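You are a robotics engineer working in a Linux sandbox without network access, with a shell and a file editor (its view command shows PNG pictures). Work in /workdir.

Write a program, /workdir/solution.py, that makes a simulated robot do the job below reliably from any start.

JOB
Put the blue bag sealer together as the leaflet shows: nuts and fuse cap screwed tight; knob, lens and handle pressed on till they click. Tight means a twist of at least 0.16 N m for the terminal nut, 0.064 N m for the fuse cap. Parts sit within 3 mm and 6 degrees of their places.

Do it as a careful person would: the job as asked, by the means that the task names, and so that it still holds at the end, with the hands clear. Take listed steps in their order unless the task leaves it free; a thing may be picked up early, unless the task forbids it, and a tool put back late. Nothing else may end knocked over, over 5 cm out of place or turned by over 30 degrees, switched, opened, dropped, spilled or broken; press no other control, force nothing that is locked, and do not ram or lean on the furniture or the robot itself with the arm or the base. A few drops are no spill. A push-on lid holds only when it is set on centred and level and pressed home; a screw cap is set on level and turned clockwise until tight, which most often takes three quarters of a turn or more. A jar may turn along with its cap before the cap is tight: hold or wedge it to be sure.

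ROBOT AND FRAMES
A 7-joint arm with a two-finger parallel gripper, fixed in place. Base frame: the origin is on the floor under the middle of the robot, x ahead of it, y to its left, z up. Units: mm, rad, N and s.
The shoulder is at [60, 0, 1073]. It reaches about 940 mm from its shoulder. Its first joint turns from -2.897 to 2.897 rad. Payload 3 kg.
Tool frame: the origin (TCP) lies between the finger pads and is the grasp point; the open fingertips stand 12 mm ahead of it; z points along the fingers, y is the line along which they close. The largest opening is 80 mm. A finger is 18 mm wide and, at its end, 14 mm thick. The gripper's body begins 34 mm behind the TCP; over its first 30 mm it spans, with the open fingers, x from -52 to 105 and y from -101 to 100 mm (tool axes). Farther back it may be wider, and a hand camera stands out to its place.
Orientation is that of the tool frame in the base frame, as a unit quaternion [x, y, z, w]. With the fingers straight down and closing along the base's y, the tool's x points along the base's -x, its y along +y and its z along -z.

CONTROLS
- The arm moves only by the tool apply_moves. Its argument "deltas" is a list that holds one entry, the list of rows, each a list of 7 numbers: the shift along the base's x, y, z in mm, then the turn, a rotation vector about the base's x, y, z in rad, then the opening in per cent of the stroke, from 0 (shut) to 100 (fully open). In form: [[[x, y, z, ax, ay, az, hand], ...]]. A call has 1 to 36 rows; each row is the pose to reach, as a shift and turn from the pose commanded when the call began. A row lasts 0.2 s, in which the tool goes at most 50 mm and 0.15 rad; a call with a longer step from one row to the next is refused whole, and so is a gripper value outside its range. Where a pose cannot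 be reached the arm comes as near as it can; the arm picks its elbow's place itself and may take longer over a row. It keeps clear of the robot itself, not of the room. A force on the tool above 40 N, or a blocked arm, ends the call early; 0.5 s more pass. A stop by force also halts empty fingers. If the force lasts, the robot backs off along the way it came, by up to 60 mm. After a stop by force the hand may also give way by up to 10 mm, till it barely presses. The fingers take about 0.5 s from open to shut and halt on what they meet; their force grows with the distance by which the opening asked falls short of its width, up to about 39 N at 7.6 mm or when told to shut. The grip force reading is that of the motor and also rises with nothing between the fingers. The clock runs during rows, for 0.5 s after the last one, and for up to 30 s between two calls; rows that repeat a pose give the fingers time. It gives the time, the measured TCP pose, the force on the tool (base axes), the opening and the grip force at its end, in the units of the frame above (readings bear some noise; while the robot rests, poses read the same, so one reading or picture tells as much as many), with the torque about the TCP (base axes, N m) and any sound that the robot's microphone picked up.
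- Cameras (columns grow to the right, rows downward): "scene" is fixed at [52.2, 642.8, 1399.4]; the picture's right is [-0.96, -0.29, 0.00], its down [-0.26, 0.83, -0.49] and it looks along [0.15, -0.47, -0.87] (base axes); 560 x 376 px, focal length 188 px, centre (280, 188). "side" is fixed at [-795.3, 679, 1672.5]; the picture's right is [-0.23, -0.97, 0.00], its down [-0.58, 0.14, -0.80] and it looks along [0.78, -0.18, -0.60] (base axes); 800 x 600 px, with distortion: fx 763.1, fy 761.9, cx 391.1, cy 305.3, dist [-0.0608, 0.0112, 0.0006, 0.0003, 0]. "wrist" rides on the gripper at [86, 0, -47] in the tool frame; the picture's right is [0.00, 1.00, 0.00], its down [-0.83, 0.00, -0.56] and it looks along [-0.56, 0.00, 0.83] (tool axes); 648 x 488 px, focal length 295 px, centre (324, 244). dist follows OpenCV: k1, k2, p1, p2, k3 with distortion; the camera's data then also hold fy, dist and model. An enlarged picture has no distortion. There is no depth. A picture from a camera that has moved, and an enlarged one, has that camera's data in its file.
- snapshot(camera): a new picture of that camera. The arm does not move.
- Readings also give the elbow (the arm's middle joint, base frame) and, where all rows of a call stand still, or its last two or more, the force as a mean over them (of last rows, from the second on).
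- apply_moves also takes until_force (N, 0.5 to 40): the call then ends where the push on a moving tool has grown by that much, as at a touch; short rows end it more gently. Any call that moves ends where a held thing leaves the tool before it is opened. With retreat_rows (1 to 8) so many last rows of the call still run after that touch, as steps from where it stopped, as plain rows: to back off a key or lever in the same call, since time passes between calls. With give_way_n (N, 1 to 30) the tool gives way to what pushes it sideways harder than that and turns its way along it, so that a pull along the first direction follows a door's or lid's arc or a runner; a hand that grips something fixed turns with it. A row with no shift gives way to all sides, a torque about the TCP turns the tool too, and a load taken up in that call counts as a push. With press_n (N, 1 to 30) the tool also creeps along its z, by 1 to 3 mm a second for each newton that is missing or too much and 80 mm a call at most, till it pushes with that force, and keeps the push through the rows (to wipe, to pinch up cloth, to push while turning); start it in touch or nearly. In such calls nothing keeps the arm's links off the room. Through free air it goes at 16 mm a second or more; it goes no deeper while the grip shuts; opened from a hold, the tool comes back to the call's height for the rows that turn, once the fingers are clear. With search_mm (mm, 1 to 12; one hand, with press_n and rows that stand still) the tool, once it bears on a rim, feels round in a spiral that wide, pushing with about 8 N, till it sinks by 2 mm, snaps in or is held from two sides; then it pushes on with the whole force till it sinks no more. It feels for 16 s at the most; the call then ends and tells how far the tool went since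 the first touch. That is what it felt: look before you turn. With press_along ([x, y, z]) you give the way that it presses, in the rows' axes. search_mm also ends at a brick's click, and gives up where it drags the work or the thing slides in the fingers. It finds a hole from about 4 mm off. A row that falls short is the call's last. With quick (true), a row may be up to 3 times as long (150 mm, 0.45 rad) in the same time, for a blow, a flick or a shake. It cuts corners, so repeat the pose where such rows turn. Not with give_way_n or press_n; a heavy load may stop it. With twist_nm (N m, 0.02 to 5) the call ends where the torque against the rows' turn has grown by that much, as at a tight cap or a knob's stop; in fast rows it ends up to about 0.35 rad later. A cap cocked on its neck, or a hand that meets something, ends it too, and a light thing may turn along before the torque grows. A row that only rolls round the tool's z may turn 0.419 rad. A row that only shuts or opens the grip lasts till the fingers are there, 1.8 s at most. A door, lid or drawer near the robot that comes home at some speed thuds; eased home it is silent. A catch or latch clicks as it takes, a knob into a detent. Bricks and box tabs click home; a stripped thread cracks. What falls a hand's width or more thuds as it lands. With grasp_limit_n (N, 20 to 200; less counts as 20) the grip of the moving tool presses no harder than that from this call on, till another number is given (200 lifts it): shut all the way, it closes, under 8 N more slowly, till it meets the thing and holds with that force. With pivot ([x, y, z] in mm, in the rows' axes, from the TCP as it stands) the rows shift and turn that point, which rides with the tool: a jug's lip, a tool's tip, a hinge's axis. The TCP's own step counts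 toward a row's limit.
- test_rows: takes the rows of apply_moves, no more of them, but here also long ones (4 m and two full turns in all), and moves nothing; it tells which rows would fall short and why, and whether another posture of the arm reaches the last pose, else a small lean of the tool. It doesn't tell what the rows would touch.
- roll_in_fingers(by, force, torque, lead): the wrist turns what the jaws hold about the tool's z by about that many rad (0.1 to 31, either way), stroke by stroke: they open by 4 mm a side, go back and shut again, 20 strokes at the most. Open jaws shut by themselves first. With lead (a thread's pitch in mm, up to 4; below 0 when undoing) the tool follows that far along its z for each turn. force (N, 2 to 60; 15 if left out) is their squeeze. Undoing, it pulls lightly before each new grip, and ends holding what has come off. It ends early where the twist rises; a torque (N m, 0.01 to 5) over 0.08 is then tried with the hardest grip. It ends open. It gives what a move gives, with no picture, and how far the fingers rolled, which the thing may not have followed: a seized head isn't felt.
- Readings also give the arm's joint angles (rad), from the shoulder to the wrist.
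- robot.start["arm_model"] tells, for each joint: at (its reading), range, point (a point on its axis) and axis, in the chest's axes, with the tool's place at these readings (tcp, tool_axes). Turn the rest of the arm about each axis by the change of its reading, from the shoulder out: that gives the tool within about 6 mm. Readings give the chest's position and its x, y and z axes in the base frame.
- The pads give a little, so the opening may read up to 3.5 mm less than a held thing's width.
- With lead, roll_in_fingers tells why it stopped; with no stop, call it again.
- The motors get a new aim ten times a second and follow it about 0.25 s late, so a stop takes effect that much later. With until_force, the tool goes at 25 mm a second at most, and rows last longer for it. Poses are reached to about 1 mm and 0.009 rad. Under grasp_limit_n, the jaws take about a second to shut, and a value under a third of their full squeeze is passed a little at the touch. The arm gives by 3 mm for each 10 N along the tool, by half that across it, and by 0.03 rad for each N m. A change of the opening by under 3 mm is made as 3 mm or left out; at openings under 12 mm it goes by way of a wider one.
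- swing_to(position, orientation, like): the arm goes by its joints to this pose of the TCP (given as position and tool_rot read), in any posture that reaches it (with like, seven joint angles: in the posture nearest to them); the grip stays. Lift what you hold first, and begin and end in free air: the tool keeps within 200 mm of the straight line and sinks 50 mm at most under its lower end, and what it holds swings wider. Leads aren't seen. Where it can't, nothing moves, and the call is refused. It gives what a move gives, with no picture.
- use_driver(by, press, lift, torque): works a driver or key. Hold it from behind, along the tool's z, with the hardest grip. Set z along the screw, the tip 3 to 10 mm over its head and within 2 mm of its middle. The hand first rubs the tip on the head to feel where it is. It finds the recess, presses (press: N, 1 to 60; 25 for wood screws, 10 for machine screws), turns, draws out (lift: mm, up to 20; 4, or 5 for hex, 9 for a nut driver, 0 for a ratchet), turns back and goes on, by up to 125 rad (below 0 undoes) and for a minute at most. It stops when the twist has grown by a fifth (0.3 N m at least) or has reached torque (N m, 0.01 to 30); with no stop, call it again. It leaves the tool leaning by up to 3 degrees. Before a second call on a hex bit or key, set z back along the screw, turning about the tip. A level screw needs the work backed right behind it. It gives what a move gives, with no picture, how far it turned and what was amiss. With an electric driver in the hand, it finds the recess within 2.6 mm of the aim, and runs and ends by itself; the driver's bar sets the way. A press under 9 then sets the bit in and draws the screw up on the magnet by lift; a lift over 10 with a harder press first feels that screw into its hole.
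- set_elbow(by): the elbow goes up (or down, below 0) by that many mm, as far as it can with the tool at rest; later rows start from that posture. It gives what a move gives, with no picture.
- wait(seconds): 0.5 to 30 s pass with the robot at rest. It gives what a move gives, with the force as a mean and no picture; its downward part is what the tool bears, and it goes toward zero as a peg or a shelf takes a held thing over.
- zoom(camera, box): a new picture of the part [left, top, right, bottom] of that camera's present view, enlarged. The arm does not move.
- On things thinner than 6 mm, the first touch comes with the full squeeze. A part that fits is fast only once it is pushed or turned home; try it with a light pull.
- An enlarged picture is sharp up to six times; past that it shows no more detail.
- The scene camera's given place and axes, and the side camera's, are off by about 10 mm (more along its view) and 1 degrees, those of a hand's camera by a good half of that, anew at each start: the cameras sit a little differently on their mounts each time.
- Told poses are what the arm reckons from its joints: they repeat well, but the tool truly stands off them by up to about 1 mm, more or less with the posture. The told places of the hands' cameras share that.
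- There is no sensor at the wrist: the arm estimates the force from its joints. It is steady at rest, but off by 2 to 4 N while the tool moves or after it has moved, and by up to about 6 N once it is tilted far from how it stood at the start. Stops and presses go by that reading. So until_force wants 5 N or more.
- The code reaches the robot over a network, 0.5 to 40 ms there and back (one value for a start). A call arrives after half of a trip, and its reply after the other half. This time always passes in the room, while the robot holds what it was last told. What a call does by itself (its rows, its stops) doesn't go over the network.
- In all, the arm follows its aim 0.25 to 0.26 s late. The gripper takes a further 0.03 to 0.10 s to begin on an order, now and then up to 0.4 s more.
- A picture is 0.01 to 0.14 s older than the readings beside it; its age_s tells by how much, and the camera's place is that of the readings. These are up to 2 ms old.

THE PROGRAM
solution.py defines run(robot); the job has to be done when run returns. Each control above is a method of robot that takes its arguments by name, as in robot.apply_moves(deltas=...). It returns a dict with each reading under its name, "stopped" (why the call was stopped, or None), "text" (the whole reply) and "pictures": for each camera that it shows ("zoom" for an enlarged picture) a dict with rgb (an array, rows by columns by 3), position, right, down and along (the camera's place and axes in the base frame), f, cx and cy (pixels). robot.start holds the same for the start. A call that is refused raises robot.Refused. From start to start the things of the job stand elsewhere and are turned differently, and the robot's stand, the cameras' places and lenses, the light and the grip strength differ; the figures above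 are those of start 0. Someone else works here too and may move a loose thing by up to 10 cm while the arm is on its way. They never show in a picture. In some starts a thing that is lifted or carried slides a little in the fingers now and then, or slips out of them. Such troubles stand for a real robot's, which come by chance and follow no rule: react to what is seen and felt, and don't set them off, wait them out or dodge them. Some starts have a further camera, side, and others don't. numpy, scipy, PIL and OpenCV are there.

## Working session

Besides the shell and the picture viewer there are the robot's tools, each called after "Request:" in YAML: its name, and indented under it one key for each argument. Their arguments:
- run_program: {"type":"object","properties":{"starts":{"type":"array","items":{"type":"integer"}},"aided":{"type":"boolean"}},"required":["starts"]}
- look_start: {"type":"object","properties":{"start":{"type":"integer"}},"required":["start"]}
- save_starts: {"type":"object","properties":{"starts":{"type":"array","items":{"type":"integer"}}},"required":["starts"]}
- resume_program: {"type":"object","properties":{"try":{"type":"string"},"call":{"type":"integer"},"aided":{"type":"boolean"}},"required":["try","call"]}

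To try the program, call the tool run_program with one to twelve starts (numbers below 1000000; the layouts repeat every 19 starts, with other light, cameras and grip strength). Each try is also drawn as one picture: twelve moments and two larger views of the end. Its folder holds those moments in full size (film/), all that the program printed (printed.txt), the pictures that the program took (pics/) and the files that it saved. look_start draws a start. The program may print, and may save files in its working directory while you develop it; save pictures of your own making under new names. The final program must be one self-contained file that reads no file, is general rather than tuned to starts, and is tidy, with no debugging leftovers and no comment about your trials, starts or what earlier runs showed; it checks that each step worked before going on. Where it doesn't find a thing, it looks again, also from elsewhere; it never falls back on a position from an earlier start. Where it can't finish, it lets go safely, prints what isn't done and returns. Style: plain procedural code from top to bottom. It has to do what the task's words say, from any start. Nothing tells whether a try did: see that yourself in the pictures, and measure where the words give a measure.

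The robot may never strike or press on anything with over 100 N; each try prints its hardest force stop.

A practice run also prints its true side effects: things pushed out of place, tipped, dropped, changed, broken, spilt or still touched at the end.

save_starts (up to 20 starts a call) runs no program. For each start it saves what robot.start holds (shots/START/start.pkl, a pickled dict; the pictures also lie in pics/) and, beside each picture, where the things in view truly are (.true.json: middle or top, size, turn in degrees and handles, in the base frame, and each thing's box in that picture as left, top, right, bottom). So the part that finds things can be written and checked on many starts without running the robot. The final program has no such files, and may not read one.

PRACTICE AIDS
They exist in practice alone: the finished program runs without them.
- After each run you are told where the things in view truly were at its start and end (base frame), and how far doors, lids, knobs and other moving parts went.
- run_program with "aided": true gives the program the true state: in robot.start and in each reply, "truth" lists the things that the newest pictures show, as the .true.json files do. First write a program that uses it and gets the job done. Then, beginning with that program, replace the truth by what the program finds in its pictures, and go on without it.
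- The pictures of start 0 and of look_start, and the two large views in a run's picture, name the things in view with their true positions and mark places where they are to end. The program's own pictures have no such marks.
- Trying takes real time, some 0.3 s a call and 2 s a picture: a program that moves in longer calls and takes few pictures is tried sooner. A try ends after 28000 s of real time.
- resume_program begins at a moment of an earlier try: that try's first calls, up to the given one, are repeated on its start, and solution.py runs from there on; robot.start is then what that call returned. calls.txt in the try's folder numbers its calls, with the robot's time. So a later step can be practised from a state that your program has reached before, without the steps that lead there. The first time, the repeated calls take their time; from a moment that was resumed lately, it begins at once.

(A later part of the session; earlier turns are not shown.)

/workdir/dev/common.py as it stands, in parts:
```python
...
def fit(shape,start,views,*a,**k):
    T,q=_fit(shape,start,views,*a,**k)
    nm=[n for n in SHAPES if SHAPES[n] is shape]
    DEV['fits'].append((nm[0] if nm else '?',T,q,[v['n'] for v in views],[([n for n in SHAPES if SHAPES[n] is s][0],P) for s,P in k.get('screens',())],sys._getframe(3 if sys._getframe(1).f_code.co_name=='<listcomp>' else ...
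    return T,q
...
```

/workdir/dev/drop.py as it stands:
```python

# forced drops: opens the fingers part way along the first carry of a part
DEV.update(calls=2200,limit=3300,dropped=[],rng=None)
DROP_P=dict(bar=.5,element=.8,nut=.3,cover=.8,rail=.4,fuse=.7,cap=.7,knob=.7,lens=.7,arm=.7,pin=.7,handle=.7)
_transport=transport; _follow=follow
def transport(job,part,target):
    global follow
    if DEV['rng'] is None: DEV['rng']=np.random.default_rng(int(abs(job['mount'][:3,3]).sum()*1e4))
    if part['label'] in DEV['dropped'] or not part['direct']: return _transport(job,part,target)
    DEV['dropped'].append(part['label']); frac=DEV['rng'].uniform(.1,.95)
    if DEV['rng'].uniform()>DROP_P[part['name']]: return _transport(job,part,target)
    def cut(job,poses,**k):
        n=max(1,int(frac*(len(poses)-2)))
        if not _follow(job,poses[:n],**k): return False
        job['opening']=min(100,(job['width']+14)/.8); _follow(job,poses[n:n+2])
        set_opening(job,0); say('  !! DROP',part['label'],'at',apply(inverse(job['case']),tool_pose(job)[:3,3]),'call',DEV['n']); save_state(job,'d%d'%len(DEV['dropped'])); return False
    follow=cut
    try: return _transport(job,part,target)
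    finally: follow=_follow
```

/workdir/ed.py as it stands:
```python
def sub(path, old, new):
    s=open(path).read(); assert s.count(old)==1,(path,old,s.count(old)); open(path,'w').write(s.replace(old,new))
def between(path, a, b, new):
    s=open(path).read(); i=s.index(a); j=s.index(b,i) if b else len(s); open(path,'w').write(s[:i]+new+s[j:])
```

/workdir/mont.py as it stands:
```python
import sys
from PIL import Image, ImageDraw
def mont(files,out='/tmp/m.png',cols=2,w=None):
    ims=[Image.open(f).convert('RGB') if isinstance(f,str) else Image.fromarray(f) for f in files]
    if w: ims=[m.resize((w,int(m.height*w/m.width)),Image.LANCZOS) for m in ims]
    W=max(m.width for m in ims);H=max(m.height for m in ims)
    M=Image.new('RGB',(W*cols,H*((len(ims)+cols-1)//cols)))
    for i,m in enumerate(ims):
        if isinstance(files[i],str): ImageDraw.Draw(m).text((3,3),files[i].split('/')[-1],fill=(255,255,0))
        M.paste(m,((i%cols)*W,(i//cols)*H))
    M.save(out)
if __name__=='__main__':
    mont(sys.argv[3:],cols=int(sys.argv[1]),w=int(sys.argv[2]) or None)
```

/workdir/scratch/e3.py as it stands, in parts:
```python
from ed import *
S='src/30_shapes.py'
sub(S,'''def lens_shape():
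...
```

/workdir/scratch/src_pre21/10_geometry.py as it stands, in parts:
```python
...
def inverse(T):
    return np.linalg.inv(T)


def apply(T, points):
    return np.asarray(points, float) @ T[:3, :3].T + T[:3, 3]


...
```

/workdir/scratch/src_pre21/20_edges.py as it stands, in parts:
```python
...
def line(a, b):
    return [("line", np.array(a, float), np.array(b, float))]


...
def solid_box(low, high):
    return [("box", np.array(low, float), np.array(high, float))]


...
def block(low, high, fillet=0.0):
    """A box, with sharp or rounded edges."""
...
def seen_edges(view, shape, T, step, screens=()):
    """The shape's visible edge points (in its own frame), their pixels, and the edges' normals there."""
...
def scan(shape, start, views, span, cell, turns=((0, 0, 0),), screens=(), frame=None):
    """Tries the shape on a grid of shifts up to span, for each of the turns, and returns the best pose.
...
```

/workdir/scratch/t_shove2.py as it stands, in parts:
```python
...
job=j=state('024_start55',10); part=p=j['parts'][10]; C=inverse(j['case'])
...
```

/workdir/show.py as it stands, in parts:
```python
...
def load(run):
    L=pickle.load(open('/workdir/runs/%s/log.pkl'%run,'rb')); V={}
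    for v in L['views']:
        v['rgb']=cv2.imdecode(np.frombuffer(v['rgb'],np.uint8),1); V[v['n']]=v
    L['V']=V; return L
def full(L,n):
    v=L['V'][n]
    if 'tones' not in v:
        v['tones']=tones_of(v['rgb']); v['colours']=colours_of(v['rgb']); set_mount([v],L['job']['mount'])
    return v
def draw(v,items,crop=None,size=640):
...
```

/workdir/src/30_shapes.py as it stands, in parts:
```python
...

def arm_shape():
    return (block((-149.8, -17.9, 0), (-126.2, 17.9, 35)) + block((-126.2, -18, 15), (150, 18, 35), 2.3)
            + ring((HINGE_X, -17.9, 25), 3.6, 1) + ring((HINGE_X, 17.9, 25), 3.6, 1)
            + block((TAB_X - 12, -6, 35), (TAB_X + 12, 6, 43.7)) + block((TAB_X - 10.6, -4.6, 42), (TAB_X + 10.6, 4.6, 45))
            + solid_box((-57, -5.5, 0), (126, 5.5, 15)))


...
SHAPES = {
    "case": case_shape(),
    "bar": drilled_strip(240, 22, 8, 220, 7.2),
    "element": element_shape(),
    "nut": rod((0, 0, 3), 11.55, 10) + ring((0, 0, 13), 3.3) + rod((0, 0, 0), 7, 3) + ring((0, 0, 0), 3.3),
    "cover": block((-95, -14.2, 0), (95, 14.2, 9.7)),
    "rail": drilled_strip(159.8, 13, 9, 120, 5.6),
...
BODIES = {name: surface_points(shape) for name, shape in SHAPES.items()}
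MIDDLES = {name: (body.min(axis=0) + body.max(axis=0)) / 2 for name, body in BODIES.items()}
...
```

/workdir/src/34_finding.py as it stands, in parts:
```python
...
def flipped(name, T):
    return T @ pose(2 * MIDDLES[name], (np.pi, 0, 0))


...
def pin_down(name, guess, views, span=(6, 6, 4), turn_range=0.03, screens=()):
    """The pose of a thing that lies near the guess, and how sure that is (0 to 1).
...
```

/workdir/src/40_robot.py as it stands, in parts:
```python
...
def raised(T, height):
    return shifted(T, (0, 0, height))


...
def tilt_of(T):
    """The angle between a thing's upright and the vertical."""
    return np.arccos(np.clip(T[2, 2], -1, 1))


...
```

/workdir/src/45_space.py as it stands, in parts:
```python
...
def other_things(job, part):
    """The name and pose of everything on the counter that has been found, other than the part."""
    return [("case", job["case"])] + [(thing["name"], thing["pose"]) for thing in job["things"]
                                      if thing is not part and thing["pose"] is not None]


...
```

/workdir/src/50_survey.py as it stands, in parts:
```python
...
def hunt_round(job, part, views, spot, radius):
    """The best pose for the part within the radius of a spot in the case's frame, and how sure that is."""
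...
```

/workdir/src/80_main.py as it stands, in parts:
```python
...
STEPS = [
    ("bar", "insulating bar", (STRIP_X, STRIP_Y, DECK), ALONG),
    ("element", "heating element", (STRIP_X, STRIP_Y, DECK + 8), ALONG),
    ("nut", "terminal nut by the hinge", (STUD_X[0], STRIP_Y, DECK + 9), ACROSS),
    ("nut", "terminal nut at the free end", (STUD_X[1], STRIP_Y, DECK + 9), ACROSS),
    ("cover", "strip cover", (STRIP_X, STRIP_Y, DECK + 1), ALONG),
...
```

```bash
cd /workdir; awk '/## strip cover/,/## back/' runs/028_start107/dev.txt | grep -E "hunt|look#|held#" | head -8 | cut -c1-170; awk '/## terminal nut at/,0' runs/028_start109/dev.txt | grep -E "hunt|look#|held#|roll|seat#|TRUE|grip" | head -24 | cut -c1-220; cat src/34_finding.py
```

```text
   look#260 True 0.68 0.68 0.68 [0.1 0.1 0. ] [ 0  0 -1] at [-343.3  -76.3   12.5] [-1  0 13]
   look#262 True 0.71 0.71 0.75 [ 0.  -0.  -0.4] [0 0 0] at [-343.3  -76.3   12.1] [-1  0 12]
   held#267 True 0.66 0.66 [-0.4  0.2  0. ] [-1 -4 -8] w 27.9
   hunt [275, 277, 279] [-226.1  -47.9    0. ] 70 -> 0.80 [-233.6  -81.2    5.9] [ -14    2 2958] slant 0.01 22.6s
   hunt [281, 283, 285] [-233.6  -81.2   10.7] 26 -> 0.67 [-233.4  -79.8    5.6] [ -14    2 2958] slant 0.01 19.0s
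   look#287 True 0.88 0.88 0.88 [-0.3  1.7  0. ] [ 0  0 -1] at [-233.5  -81.5    5.6] [ -14    2 2957]
   look#289 True 0.87 0.87 0.81 [-0.   0.  -0.5] [0 1 0] at [-233.4  -81.5    5.1] [ -15    3 2957]
   held#294 True 0.72 0.80 [ 0.  -0.7  1.6] [1 0 5] w 27.9
   choice [ 0.  -0.  19.5] direct cost 12 lean/roll -0.00 0.12 pitch -0.00 head 1.83 swing 0.0 gap 2.1 low 7.9 3.0s
   look#218 True 0.81 0.81 0.81 [ 0.2  0.1 -0. ] [0 0 0] at [ 247.4 -115.7    3.8] [ 1  2 -1]
   choice [ 0.  -0.  19.5] direct cost 12 lean/roll -0.00 0.12 pitch -0.00 head 1.83 swing 0.0 gap 2.1 low 7.9 2.8s
   look#220 True 0.83 0.83 0.86 [ 0.1 -0.   0.1] [0 0 0] at [ 247.5 -115.7    4. ] [ 1  2 -1]
  grip True w 21.3 force 33.1 at [ 247.9 -115.6   22.9 heading 1.83 wrist -0.18
   held#225 True 0.68 0.59 [ 0.9 -0.2  0.1] [-7  0  0] w 21.3
   hunt [233, 235, 237] [199.  -56.4   0. ] 70 -> 0.79 [172.  -64.   -1.8] [0 0 0] slant 0.00 7.9s
   hunt [239, 241, 243] [172.  -64.    4.7] 14 -> 0.72 [172.  -63.8  -2.2] [0 0 0] slant 0.00 5.3s
   TRUE terminal nut [171.7 -63.5   5.8] yaw 96 tilt 180 [ 0. 13.]
   TRUE terminal nut [-74.  12.  76.] yaw -117 tilt 0 [69. 82.]
   choice [ 1.6 -2.8 19. ] direct cost 14 lean/roll -0.30 0.00 pitch -0.30 head 2.09 swing 0.0 gap 3.2 low 2.9 2.6s
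   look#245 True 0.73 0.73 0.73 [ 0.  -0.1 -0. ] [0 0 0] at [172.  -63.9  -2.2] [0 0 0]
   choice [ 1.6 -2.8 19. ] direct cost 14 lean/roll -0.30 0.00 pitch -0.30 head 2.09 swing 0.0 gap 3.2 low 2.9 2.4s
   look#247 True 0.64 0.63 0.55 [-0.   0.1 -0.3] [0 0 0] at [172.  -63.8  -2.5] [0 0 0]
  grip True w 21.7 force 32.9 at [173.4 -66.6  16.2 heading 2.09 wrist -0.05
   held#252 True 0.62 0.67 [ 1.3  0.2 -0.6] [2 2 0] w 21.7
   held#254 True 0.58 0.58 [-0.1  0.   0. ] [0 0 0] w 21.7
   held#256 True 0.55 0.55 [-0.1  0.  -0. ] [0 0 0] w 21.7
   held#258 True 0.63 0.62 [ 0.  -0.1 -0. ] [0 1 0] w 21.7
   seat#263 2.8 0.81 0.81 0.79 0.78 [-0.1 -0.3 -2.7] [2 3 0]
   seat#265 2.9 0.72 0.72 0.84 0.76 [-0.1 -0.2 -2.8] [4 3 0]
   TRUE terminal nut [145.5  12.1  75.8] yaw 66 tilt 180 [69. 82.]
   TRUE terminal nut [-74.4  12.4  75.9] yaw -117 tilt 0 [69. 82.]
   choice [ 0.  -0.  17.5] direct cost 3 lean/roll -0.00 0.00 pitch -0.00 head 2.09 swing 0.0 gap 2.9 low 71.7 0.4s


# ---------------------------------------------------------------- finding a thing in pictures

PLAN_CELL = 1.5


def likeness(colours, name):
    middle, spread = COLOURS[FACES[name][0]]
    return np.exp(-0.5 * (((colours - np.float32(middle)) / np.float32(spread)) ** 2).sum(axis=-1))


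def face_mask(name, turn):
    """The thing's top face drawn on a grid of plan cells round its origin, and that grid."""
    patches = FACES[name][2]
    reach = int(max(np.hypot(abs(x) + a, abs(y) + b) for x, y, a, b, _ in patches) / PLAN_CELL) + 3
    grid = np.dstack(np.meshgrid(*[np.arange(-reach, reach + 1) * PLAN_CELL] * 2))
    turned = grid @ level_pose((0, 0, 0), turn)[:2, :2]
    outside = [np.linalg.norm(np.maximum(np.abs(turned - (x, y)) - (a - corner, b - corner), 0), axis=2) - corner
               for x, y, a, b, corner in patches]
    return np.clip(0.5 - np.min(outside, axis=0) / PLAN_CELL, 0, 1).astype(np.float32), grid


def face_size(name):
    return max(np.hypot(abs(x) + a, abs(y) + b) for x, y, a, b, _ in FACES[name][2])


def likely_poses(name, views, frame, area, turn_range, count):
    """Level poses on the frame's x-y plane where both the colour and the outline of the top face show."""
    total, weight = 0.0, 1e-3
    for view in views:
        plans = [plan_view(view, frame @ pose((0, 0, FACES[name][1])), *area, PLAN_CELL, layer)
                 for layer in ("colours", "tones")]
        shown = plans[0][1][..., None].astype(np.float32)
        total = total + shown * np.dstack([likeness(plans[0][0], name), edge_field(plans[1][0], 1.2)])
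        weight = weight + shown
    layers = cv2.split(total / weight)
    step = min(0.3, 6.0 / face_size(name))
    limit = min(turn_range, PERIODS[name] / 2, np.pi / 2) if name != "pin" else 0.0
    turns = np.linspace(-limit, limit, 2 * int(np.ceil(limit / step)) + 1)
    scores = []
    for turn in turns:
        mask = face_mask(name, turn)[0]
        dy, dx = np.gradient(cv2.GaussianBlur(mask, (0, 0), 0.7))
        rim = (dx ** 2 + dy ** 2).sum()
        colour, straight, slanted = (cv2.filter2D(layer, -1, kernel, borderType=cv2.BORDER_CONSTANT) for layer, kernel
                                     in zip(layers, (mask / mask.sum(), (dx ** 2 - dy ** 2) / rim, 2 * dx * dy / rim)))
        scores.append(colour * np.maximum(straight + slanted, 0))
    best, chosen, poses = np.max(scores, axis=0), np.argmax(scores, axis=0), []
    for _ in range(count):
        _, score, _, (column, row) = cv2.minMaxLoc(best)
        if score < 0.01:
            break
        poses.append(frame @ level_pose((*(area[0] + PLAN_CELL * np.array([column, row])), 0), turns[chosen[row, column]]))
        cv2.circle(best, (column, row), int(12 / PLAN_CELL), 0, -1)
    return poses


def inner_points(name, count):
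    """About so many points inside the thing, where it has its colour."""
    mask, grid = face_mask(name, 0.0)
    points = grid[mask > 0.99]
    points = points[np.random.default_rng(0).permutation(len(points))[:count]]
    return np.c_[points, np.full(len(points), 0.7 * FACES[name][1])]


def colour_share(name, T, views):
    """How well the thing has its colour, in the view that shows this best."""
    points, shares = apply(T, inner_points(name, 300)), [0.0]
    for view in views:
        pixels = project(view, points)
        shown = in_picture(view, pixels) & (sample(view["free"], pixels) > 254)
        if shown.mean() > 0.25:
            shares.append(float(likeness(sample(view["colours"], pixels[shown]), name).mean()))
    return max(shares)


def facing(views, T, count):
    """The views that have the thing nearest to their middle."""
    def off_axis(view):
        local = apply(inverse(view["camera"]), T[:3, 3])
        return np.arctan2(np.linalg.norm(local[:2]), local[2])
    return sorted(views, key=off_axis)[:count]


def flipped(name, T):
    return T @ pose(2 * MIDDLES[name], (np.pi, 0, 0))


def righted(name, T):
    """The same pose, told with the thing's upright as near to the vertical as its symmetry allows."""
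    if name in REVERSIBLE and T[2, 2] < -0.3:
        T = flipped(name, T)
    if name == "pin":
        return T @ pose(turn=(0, np.arctan2(T[2, 0], T[2, 2]), 0))
    if not PERIODS[name] and abs(T[2, 2]) < 0.999:
        return T @ pose(turn=(0, 0, np.arctan2(T[2, 1], T[2, 0])))
    return T


def telling_turns(name):
    """For each of the thing's axes, whether a turn about it shows."""
    return np.array([True, name != "pin", PERIODS[name] > 0])


def pin_down(name, guess, views, span=(6, 6, 4), turn_range=0.03, screens=()):
    """The pose of a thing that lies near the guess, and how sure that is (0 to 1).
    One view tells little about height, and the trays' rims tell nothing; there it is left as it is."""
    plumb, rise = np.abs(guess[2, :3]), len(views) > 1 and name not in ("tray", "rack")
    slack = np.where(plumb > 0.9, 0.03, 0.001) if plumb.max() > 0.9998 else np.full(3, 0.05)
    count = int(np.ceil(turn_range * np.abs(BODIES[name]).max() / 3)) * telling_turns(name)[plumb.argmax()]
    turns = np.outer(np.arange(-count, count + 1) * turn_range / max(count, 1), UP)
    frame = level_pose(guess[:3, 3], yaw_of(guess))
    T = scan(SHAPES[name], guess, views, np.multiply(span, (1, 1, rise)), 2.0, turns, screens, frame)
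    T, share = fit(SHAPES[name], T, views, (*np.where(plumb > 0.9, 3 * rise, 3), *slack * telling_turns(name)),
                   screens=screens, ends=6.0 if name in LONG else 0.0)
    return righted(name, T), share * min(1.0, colour_share(name, T, views) / 0.2)


def find(name, views, frame, area, turn_range, doubts=()):
    """The best pose for the thing on the frame's x-y plane, and how sure that is.
    Each doubt is a place and the amount by which a find there counts less."""
    best = (None, 0.0)
    for guess in likely_poses(name, views, frame, area, turn_range, 5 + len(doubts) // 2):
        if name == "pin":
            found = [pin_down(name, guess, facing(views, guess, 3), (4, 4, 4), turn_range)]
        else:
            flips = (0, np.pi) if PERIODS[name] > np.pi else (0,)
            found = [pin_down(name, guess @ pose(turn=(0, 0, flip)), facing(views, guess, 3),
                              turn_range=min(0.15, 3 / face_size(name))) for flip in flips]
        for T, sure in found:
            sure -= sum(doubt for place, doubt in doubts if np.linalg.norm(T[:2, 3] - place[:2]) < 12)
            best = (T, sure) if sure > best[1] else best
    return best
```

```bash
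cd /workdir && ./py show.py 028_start107 287:cover 289:cover 294:cover 262:cover && cp /tmp/m.png /tmp/m1.png; ./py show.py 028_start109 245:nut 247:nut 252:nut 220:nut && ./py -c "
from mont import mont
mont(['/tmp/m1.png','/tmp/m.png'],cols=1,w=1000)" 2>/dev/null || python3 -c "
import sys; sys.path.insert(0,'/workdir')
from mont import mont
mont(['/tmp/m1.png','/tmp/m.png'],cols=1,w=1000)"
```

```text
287 [('cover', 0.88, 'pin_down'), ('cover', 0.88, 'pin_down'), ('cover', 0.88, 'pin_down')]
289 [('cover', 0.87, 'pin_down'), ('cover', 0.87, 'pin_down'), ('cover', 0.81, 'pin_down')]
294 [('cover', 0.72, 'fit_near_or_far'), ('cover', 0.8, 'fit_near_or_far')]
262 [('cover', 0.71, 'pin_down'), ('cover', 0.71, 'pin_down'), ('cover', 0.75, 'pin_down')]
245 [('nut', 0.73, 'pin_down'), ('nut', 0.73, 'pin_down'), ('nut', 0.73, 'pin_down')]
247 [('nut', 0.64, 'pin_down'), ('nut', 0.63, 'pin_down'), ('nut', 0.55, 'pin_down')]
252 [('nut', 0.62, 'fit_near_or_far'), ('nut', 0.67, 'fit_near_or_far')]
220 [('nut', 0.83, 'pin_down'), ('nut', 0.83, 'pin_down'), ('nut', 0.86, 'pin_down')]
```

View /tmp/m.png

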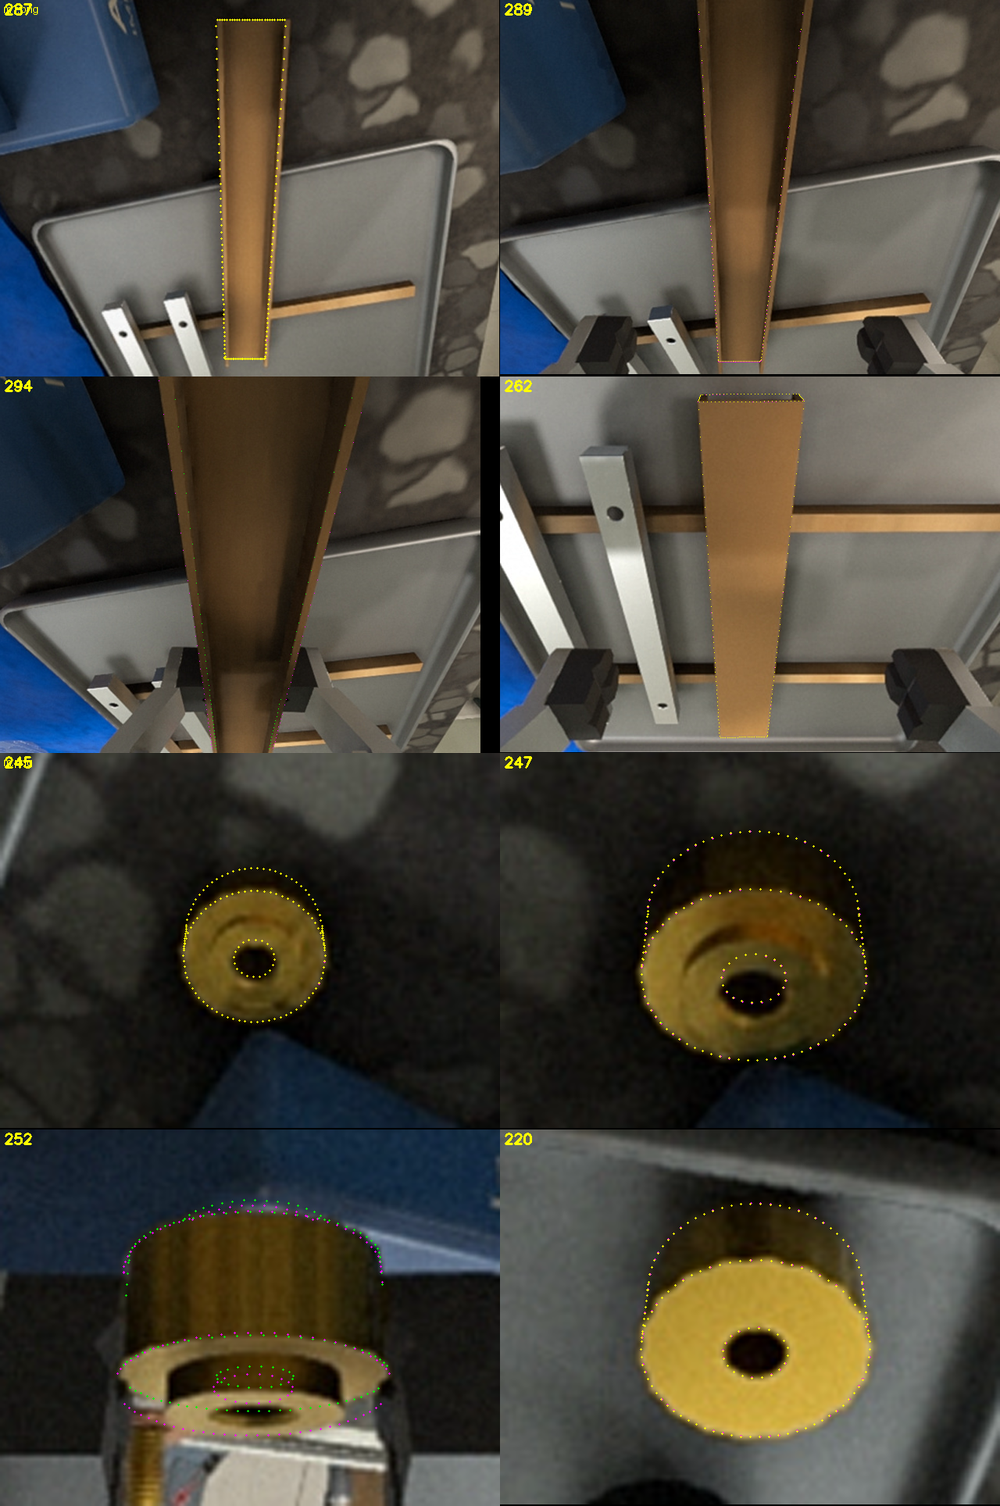

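```bash
cd /workdir && cat > scratch/hl.py <<'EOF'
# offline access to the hunts of forced-drop runs
import sys,re,glob,time,os
sys.argv=sys.argv
from show import *
np.set_printoptions(suppress=True,linewidth=200,precision=1)
NAME={'insulating bar':'bar','heating element':'element','clamp rail':'rail','strip cover':'cover','ceramic fuse':'fuse','blue pressure arm':'arm','hinge pin':'pin','terminal nut':'nut','fuse cap':'cap','timer knob':'knob','lamp lens':'lens','arm handle':'handle'}
def hunts(pattern):
    out=[]
    for d in sorted(glob.glob('/workdir/runs/'+pattern)):
        if not os.path.exists(d+'/dev.txt'): continue
        state=None; k=None
        for l in open(d+'/dev.txt'):
            m=re.match(r'== state (\S+) after',l)
            if m:
                state=m[1]
                if state.isdigit(): k=int(state)
            m=re.match(r'\s+hunt \[(.*?)\] \[(.*?)\] (\d+) -> (\S+)',l)
            if m: out.append(dict(run=d.split('/')[-1],state=state,k=k,name=STEPS[k][0],views=[int(x) for x in m[1].split(',')],spot=np.array(m[2].split(),float),radius=int(m[3]),old=float(m[4])))
    return out
_L={}
def setup(h):
    if h['run'] not in _L: _L.clear(); _L[h['run']]=load(h['run'])
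    L=_L[h['run']]; job=pickle.load(open('/workdir/runs/%s/state_%s.pkl'%(h['run'],h['state']),'rb'))
    for t in job['things']: t.setdefault('set_downs',0)
    part=job['parts'][h['k']]; part['pose']=None
    return job,part,[full(L,n) for n in h['views']]
def true_near(job,name,views,place):
    c=[t for v in views for t in v['truth'] or [] if NAME.get(t['name'])==name]
    return min(c,key=lambda t:np.linalg.norm(np.array(t['centre'])-place)) if c else None
def judge(job,name,views,T):
    mid=apply(T,MIDDLES[name]); t=true_near(job,name,views,mid)
    if t is None: return 'no truth'
    tilt=np.degrees(tilt_of(T)) if name!='pin' else np.degrees(np.arccos(T[2,1]))
    return 'err %5.1f tilt %3d/%3d at %s'%(np.linalg.norm(mid-t['centre']),tilt,t['tilt'],apply(inverse(job['case']),t['centre']).round())
EOF
cat > /tmp/t.py <<'EOF'
exec(open('/workdir/scratch/hl.py').read())
H=hunts('028_*')
import collections
print(collections.Counter(h['name'] for h in H))
for h in H:
    if h['name'] in('pin','knob') and h['radius']<100: print(h['run'][9:],h['name'],h['views'],h['spot'],h['radius'],h['old'])
EOF
./py /tmp/t.py | head -50
```

```text
Counter({'pin': 37, 'arm': 36, 'knob': 25, 'cap': 24, 'cover': 13, 'element': 10, 'bar': 8, 'lens': 8, 'nut': 8, 'fuse': 8})
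106 knob [453, 455, 457] [151.  -42.5   0. ] 70 0.6
106 knob [459, 461, 463] [179.1 -40.7   9.3] 14 0.44
106 knob [467, 469, 471] [181.5 -41.1   0. ] 70 0.4
106 knob [473, 475, 477] [179.1 -40.7   9.6] 14 0.62
106 knob [481, 483, 485] [165.7 -41.4   0. ] 70 0.52
106 knob [487, 489, 491] [174.2 -41.6  12.9] 14 0.43
106 knob [495, 497, 499] [180.9 -41.1   0. ] 70 0.5
106 knob [501, 503, 505] [174.3 -41.1  12.2] 14 0.33
106 knob [507, 509, 511] [174.6 -41.3  12.6] 14 0.29
106 knob [513, 515, 517] [174.6 -41.3  12.6] 14 0.2
106 knob [535, 537, 539] [224.8  53.3  -3.7] 14 0.47
106 pin [677, 679, 681] [ 73.1 -32.2   0. ] 70 0.47
106 pin [683, 685, 687] [ 34.4 -87.7   5.5] 13 0.43
107 pin [1777, 1779, 1781] [ -9.1 -36.9   0. ] 70 0.37
107 pin [1783, 1785, 1787] [   0.4 -107.7    5.7] 13 0.32
107 pin [1789, 1791, 1793] [80.7 65.7 42.9] 13 0.33
107 pin [1795, 1797, 1799] [80.7 65.7 42.9] 13 0.3
107 pin [1817, 1819, 1821] [-487.6    5.6   -8.4] 13 0.44
110 knob [437, 439, 441] [255.7 -38.7   0. ] 70 0.67
110 knob [443, 445, 447] [289.7 -40.9  16.6] 14 0.65
110 pin [638, 640, 642] [-480.3   10.2   14.3] 13 0.3
110 pin [644, 646, 648] [-480.5   10.6   14.1] 13 0.5
111 pin [1040, 1042, 1044] [ 93.3 -23.9   0. ] 70 0.36
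111 pin [1046, 1048, 1050] [142.  -51.3  61.5] 13 0.31
111 pin [1052, 1054, 1056] [229.   54.6  10.5] 13 0.34
111 pin [1058, 1060, 1062] [229.   54.6  10.5] 13 0.48
```

```bash
cd /workdir && cat > /tmp/t.py <<'EOF'
exec(open('/workdir/scratch/hl.py').read())
ims=[]
for run,ns in (('028_start106',[461,683,685]),('028_start107',[1779,1783,1785]),('028_start111',[1040,1042,1044])):
    L=load(run)
    for n in ns:
        im=L['V'][n]['rgb'].copy(); cv2.putText(im,run[9:]+' '+str(n),(5,18),0,.6,(255,255,0),2); ims.append(im)
mont(ims,cols=3,w=520)
EOF
./py /tmp/t.py
```

```text
(no output)
```

View /tmp/m.png

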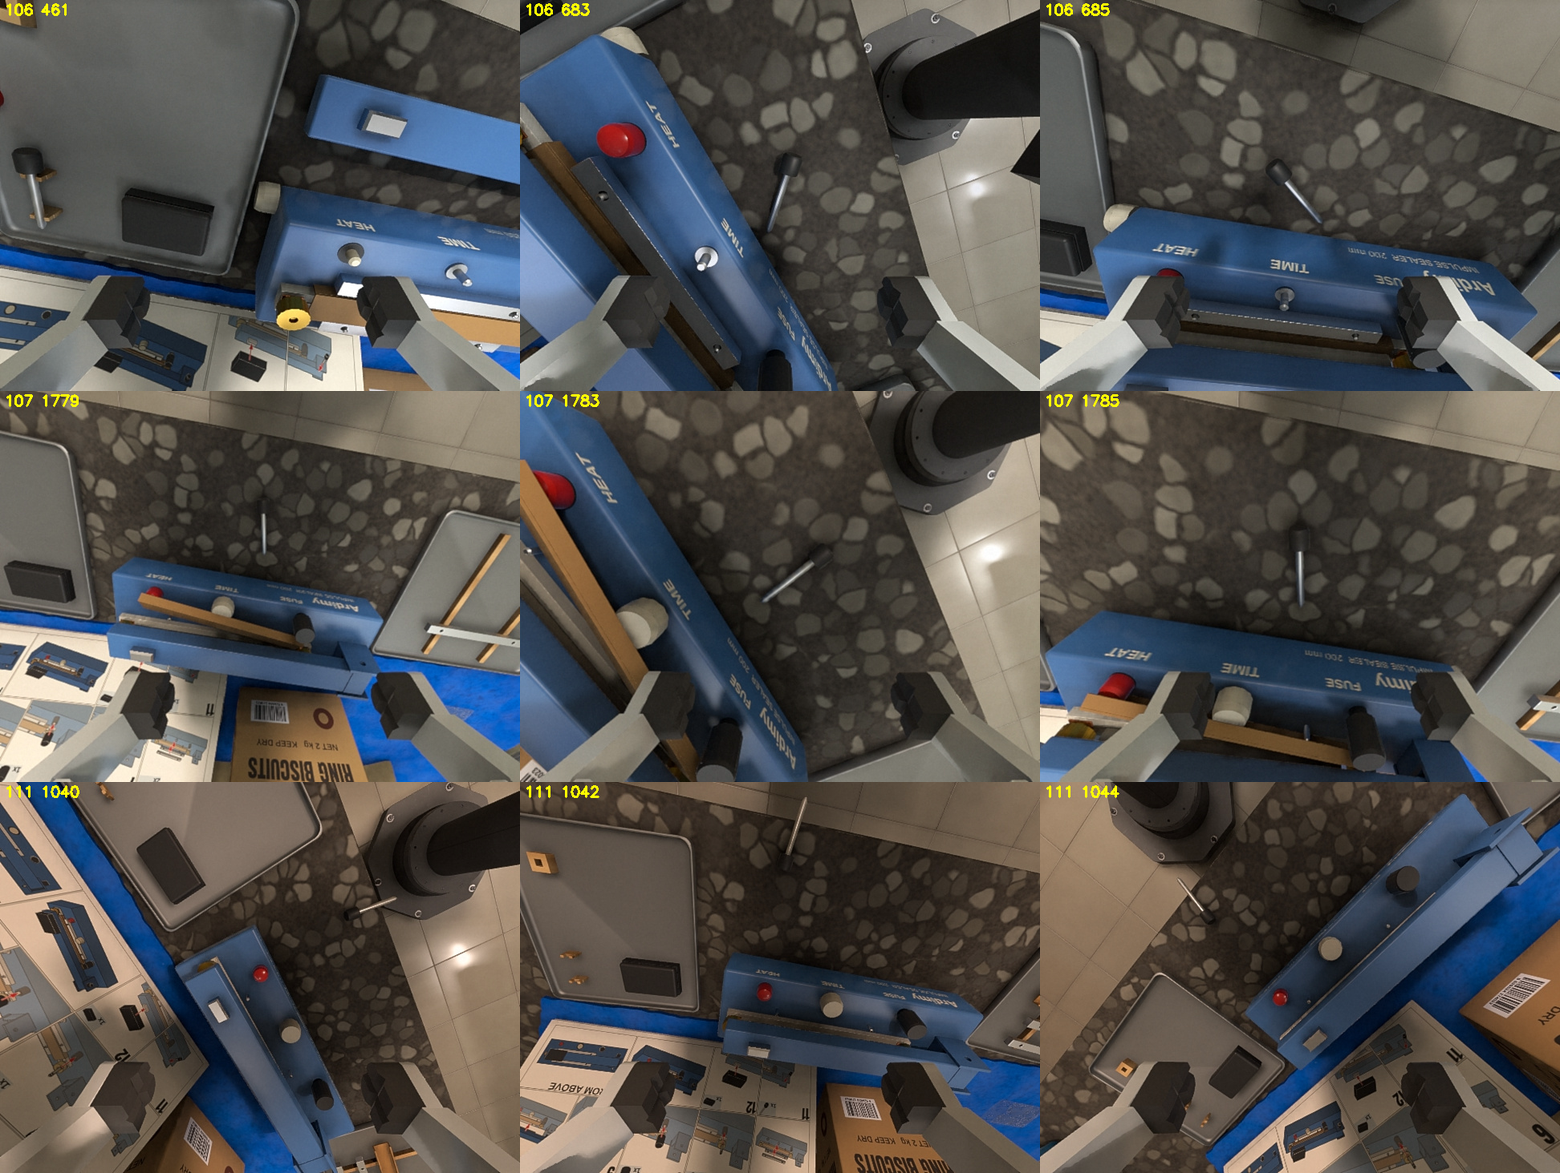

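```bash
cd /workdir && cat > /tmp/t.py <<'EOF'
exec(open('/workdir/scratch/hl.py').read())
def chan(w,t,H=9.7,W=14.2):
    return block((-95,-W,0),(95,w-W,H))+block((-95,W-w,0),(95,W,H))+block((-95,-W,H-t),(95,W,H))
def chan2(w,t,H=9.7,W=14.2):
    s=solid_box((-95,-W,H-t),(95,W,H))
    prof=[(-W,0),(-W,H),(W,H),(W,0),(W-w,0),(W-w,H-t),(w-W,H-t),(w-W,0)]
    for (y,z),(y2,z2) in zip(prof,prof[1:]+prof[:1]):
        s+=line((-95,y,z),(95,y,z))+line((-95,y,z),(-95,y2,z2))+line((95,y,z),(95,y2,z2))
    return s+solid_box((-95,-W,0),(95,w-W,H))+solid_box((-95,W-w,0),(95,W,H))
for run,ns in (('028_start107',[281,283,285,287,289]),):
    L=load(run); V=[full(L,n) for n in ns]
    T=[f for f in L['fits'] if f[0]=='cover' and f[3][-1]==289][-1][1]
    T0=flipped('cover',raised(T,7))
    for w in (1.5,2,2.4,2.8):
        for t in (0.6,1.2):
            S=chan2(w,t); T1=scan(S,T0,V,(4,4,4),1.0); T1,q=fit(S,T1,V,(3,3,3,.03,.03,.03))
            print(w,t,round(q,3),apply(inverse(L['job']['case']),apply(T1,MIDDLES['cover'])))
    SHAPES['cover']=chan2(2.4,.8); T1=scan(SHAPES['cover'],T0,V,(4,4,4),1.0); T1,q=fit(SHAPES['cover'],T1,V,(3,3,3,.03,.03,.03))
    U=[full(L,n) for n in (260,262)]; T2=[f for f in L['fits'] if f[0]=='cover' and f[3][-1]==262][-1][1]
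    print(fit(SHAPES['cover'],T2,U,(3,3,3,.03,.03,.03))[1])
    mont([draw(V[3],[('cover',T1,[])],True),draw(V[4],[('cover',T1,[])],True),draw(V[1],[('cover',T1,[])],True),draw(U[1],[('cover',T2,[])],True)])
EOF
./py /tmp/t.py
```

```text
1.5 0.6 0.709 [-234.9  -80.4   18. ]
1.5 1.2 0.721 [-235.   -80.4   17.7]
2 0.6 0.783 [-234.9  -80.2   18.1]
2 1.2 0.782 [-235.   -80.2   17.9]
2.4 0.6 0.752 [-235.   -80.2   18.4]
2.4 1.2 0.759 [-235.   -80.2   18.2]
2.8 0.6 0.655 [-235.   -80.2   18.5]
2.8 1.2 0.647 [-235.   -80.2   18.2]
0.9057518495081445
```

View /tmp/m.png

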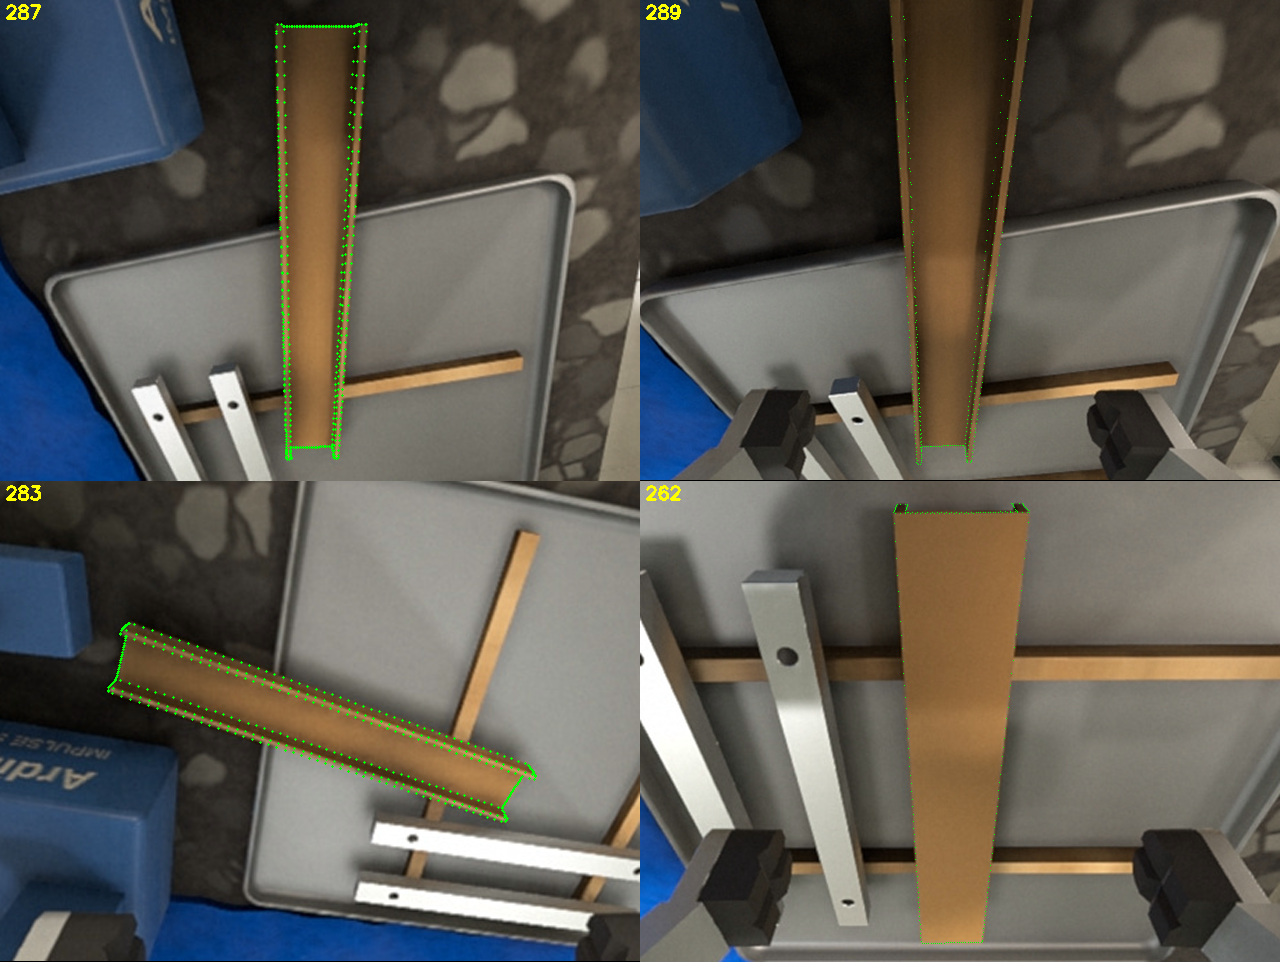

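```bash
cd /workdir && cat > /tmp/e.py <<'EOF'
from ed import *
F='src/30_shapes.py'
sub(F,'''def arm_shape():''','''def cover_shape():
    shape = solid_box((-95, -14.2, 8.6), (95, 14.2, 9.7))
    for side in (-1, 1):
        profile = [(0, 9.7), (14.2 * side, 9.7), (14.2 * side, 0), (12.1 * side, 0), (12.1 * side, 8.6), (0, 8.6)]
        shape += solid_box((-95, 13.15 * side - 1.05, 0), (95, 13.15 * side + 1.05, 9.7))
        for corner in profile[1:-1]:
            shape += line((-95, *corner), (95, *corner))
        for first, second in zip(profile, profile[1:]):
            shape += line((-95, *first), (-95, *second)) + line((95, *first), (95, *second))
    return shape


def arm_shape():''')
sub(F,'"cover": block((-95, -14.2, 0), (95, 14.2, 9.7)),','"cover": cover_shape(),')
EOF
./py /tmp/e.py; cat > scratch/t_flip.py <<'EOF'
exec(open('/workdir/scratch/hl.py').read())
for h in hunts(sys.argv[1]):
    if h['name'] not in sys.argv[2].split(',') or h['radius']>40: continue
    job,part,views=setup(h); name=h['name']; t0=time.time()
    T,sure=hunt_round(job,part,views,h['spot'],h['radius'])
    sc=[(SHAPES[n],P) for n,P in other_things(job,part) if n in('case',)]
    res=[]
    for G in (T,flipped(name,T)):
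        G,s=pin_down(name,G,views,(4,4,8),0.0,sc); n=sum(len(seen_edges(v,SHAPES[name],G,1.5,sc)['points']) for v in views)
        res.append('%s %.2f n%d z%.1f'%('up' if G[2,2]>.5 else 'dn' if G[2,2]<-.5 else 'sd',s,n,apply(G,BODIES[name])[:,2].min()-job['case'][2,3]))
    print(h['run'],name,h['views'][0],'%.2f'%sure,judge(job,name,views,T),res,'%.0fs'%(time.time()-t0),flush=True)
EOF
(./py scratch/t_flip.py '028_*' cover > /tmp/a.txt 2>&1 &  ./py scratch/t_flip.py '02[038]_*' nut > /tmp/b.txt 2>&1; wait); cat /tmp/a.txt /tmp/b.txt | cut -c1-190
```

```text
028_start106 cover 267 0.88 err   1.1 tilt  31/ 33 at [-4.  6. 76.] ['up 0.88 n596 z60.4', 'dn 0.34 n1088 z60.5'] 11s
028_start107 cover 281 0.82 err   0.8 tilt 179/179 at [-234.  -82.   18.] ['dn 0.82 n1081 z11.9', 'up 0.68 n590 z4.2'] 11s
028_start108 cover 270 0.82 err   1.1 tilt 179/179 at [-233.  -90.   17.] ['dn 0.82 n1089 z11.9', 'up 0.74 n552 z4.3'] 11s
028_start111 cover 286 0.84 err   1.7 tilt  97/ 91 at [-143. -118.   21.] ['sd 0.79 n626 z-0.3', 'sd 0.76 n773 z0.6'] 10s
028_start111 cover 310 0.77 err   0.9 tilt  90/ 91 at [-150. -117.   21.] ['sd 0.81 n683 z-0.5', 'sd 0.70 n770 z0.4'] 10s
028_start111 cover 337 0.83 err   0.8 tilt 179/179 at [-306. -110.   17.] ['dn 0.83 n1076 z11.1', 'up 0.68 n589 z3.1'] 9s
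023_start10 nut 146 0.80 err   0.6 tilt   0/  0 at [ 180. -189.    5.] ['up 0.80 n290 z-0.9', 'dn 0.49 n436 z2.0'] 4s
023_start41 nut 131 0.84 err   1.1 tilt   0/  0 at [362. -69.  10.] ['up 0.84 n290 z4.0', 'dn 0.52 n434 z6.7'] 4s
023_start41 nut 147 0.80 err   1.0 tilt   0/  0 at [ 313. -137.   10.] ['up 0.80 n289 z3.7', 'dn 0.48 n434 z6.5'] 5s
023_start41 nut 214 0.86 err   0.5 tilt   0/  0 at [362. -69.  10.] ['up 0.86 n290 z3.3', 'dn 0.54 n434 z6.0'] 5s
023_start41 nut 283 0.85 err   0.3 tilt   0/  0 at [361. -70.  10.] ['up 0.84 n290 z2.9', 'dn 0.53 n435 z5.6'] 5s
023_start41 nut 350 0.82 err   0.6 tilt   0/  0 at [361. -70.  10.] ['up 0.82 n290 z3.6', 'dn 0.50 n435 z6.3'] 4s
028_start107 nut 139 0.78 err   1.0 tilt   0/  0 at [ 329. -132.   10.] ['up 0.78 n290 z2.3', 'dn 0.49 n434 z5.0'] 4s
028_start109 nut 119 0.58 err   0.6 tilt  90/ 90 at [229.  -9.  15.] ['sd 0.56 n340 z3.1', 'sd 0.50 n364 z3.1'] 6s
028_start109 nut 239 0.72 err   1.6 tilt   0/180 at [172. -63.   6.] ['up 0.72 n289 z-2.1', 'dn 0.59 n433 z0.6'] 4s
028_start111 nut 188 0.79 err   1.0 tilt  34/ 38 at [152.  -7.  70.] ['up 0.87 n275 z59.7', 'dn 0.52 n415 z59.7'] 4s
```

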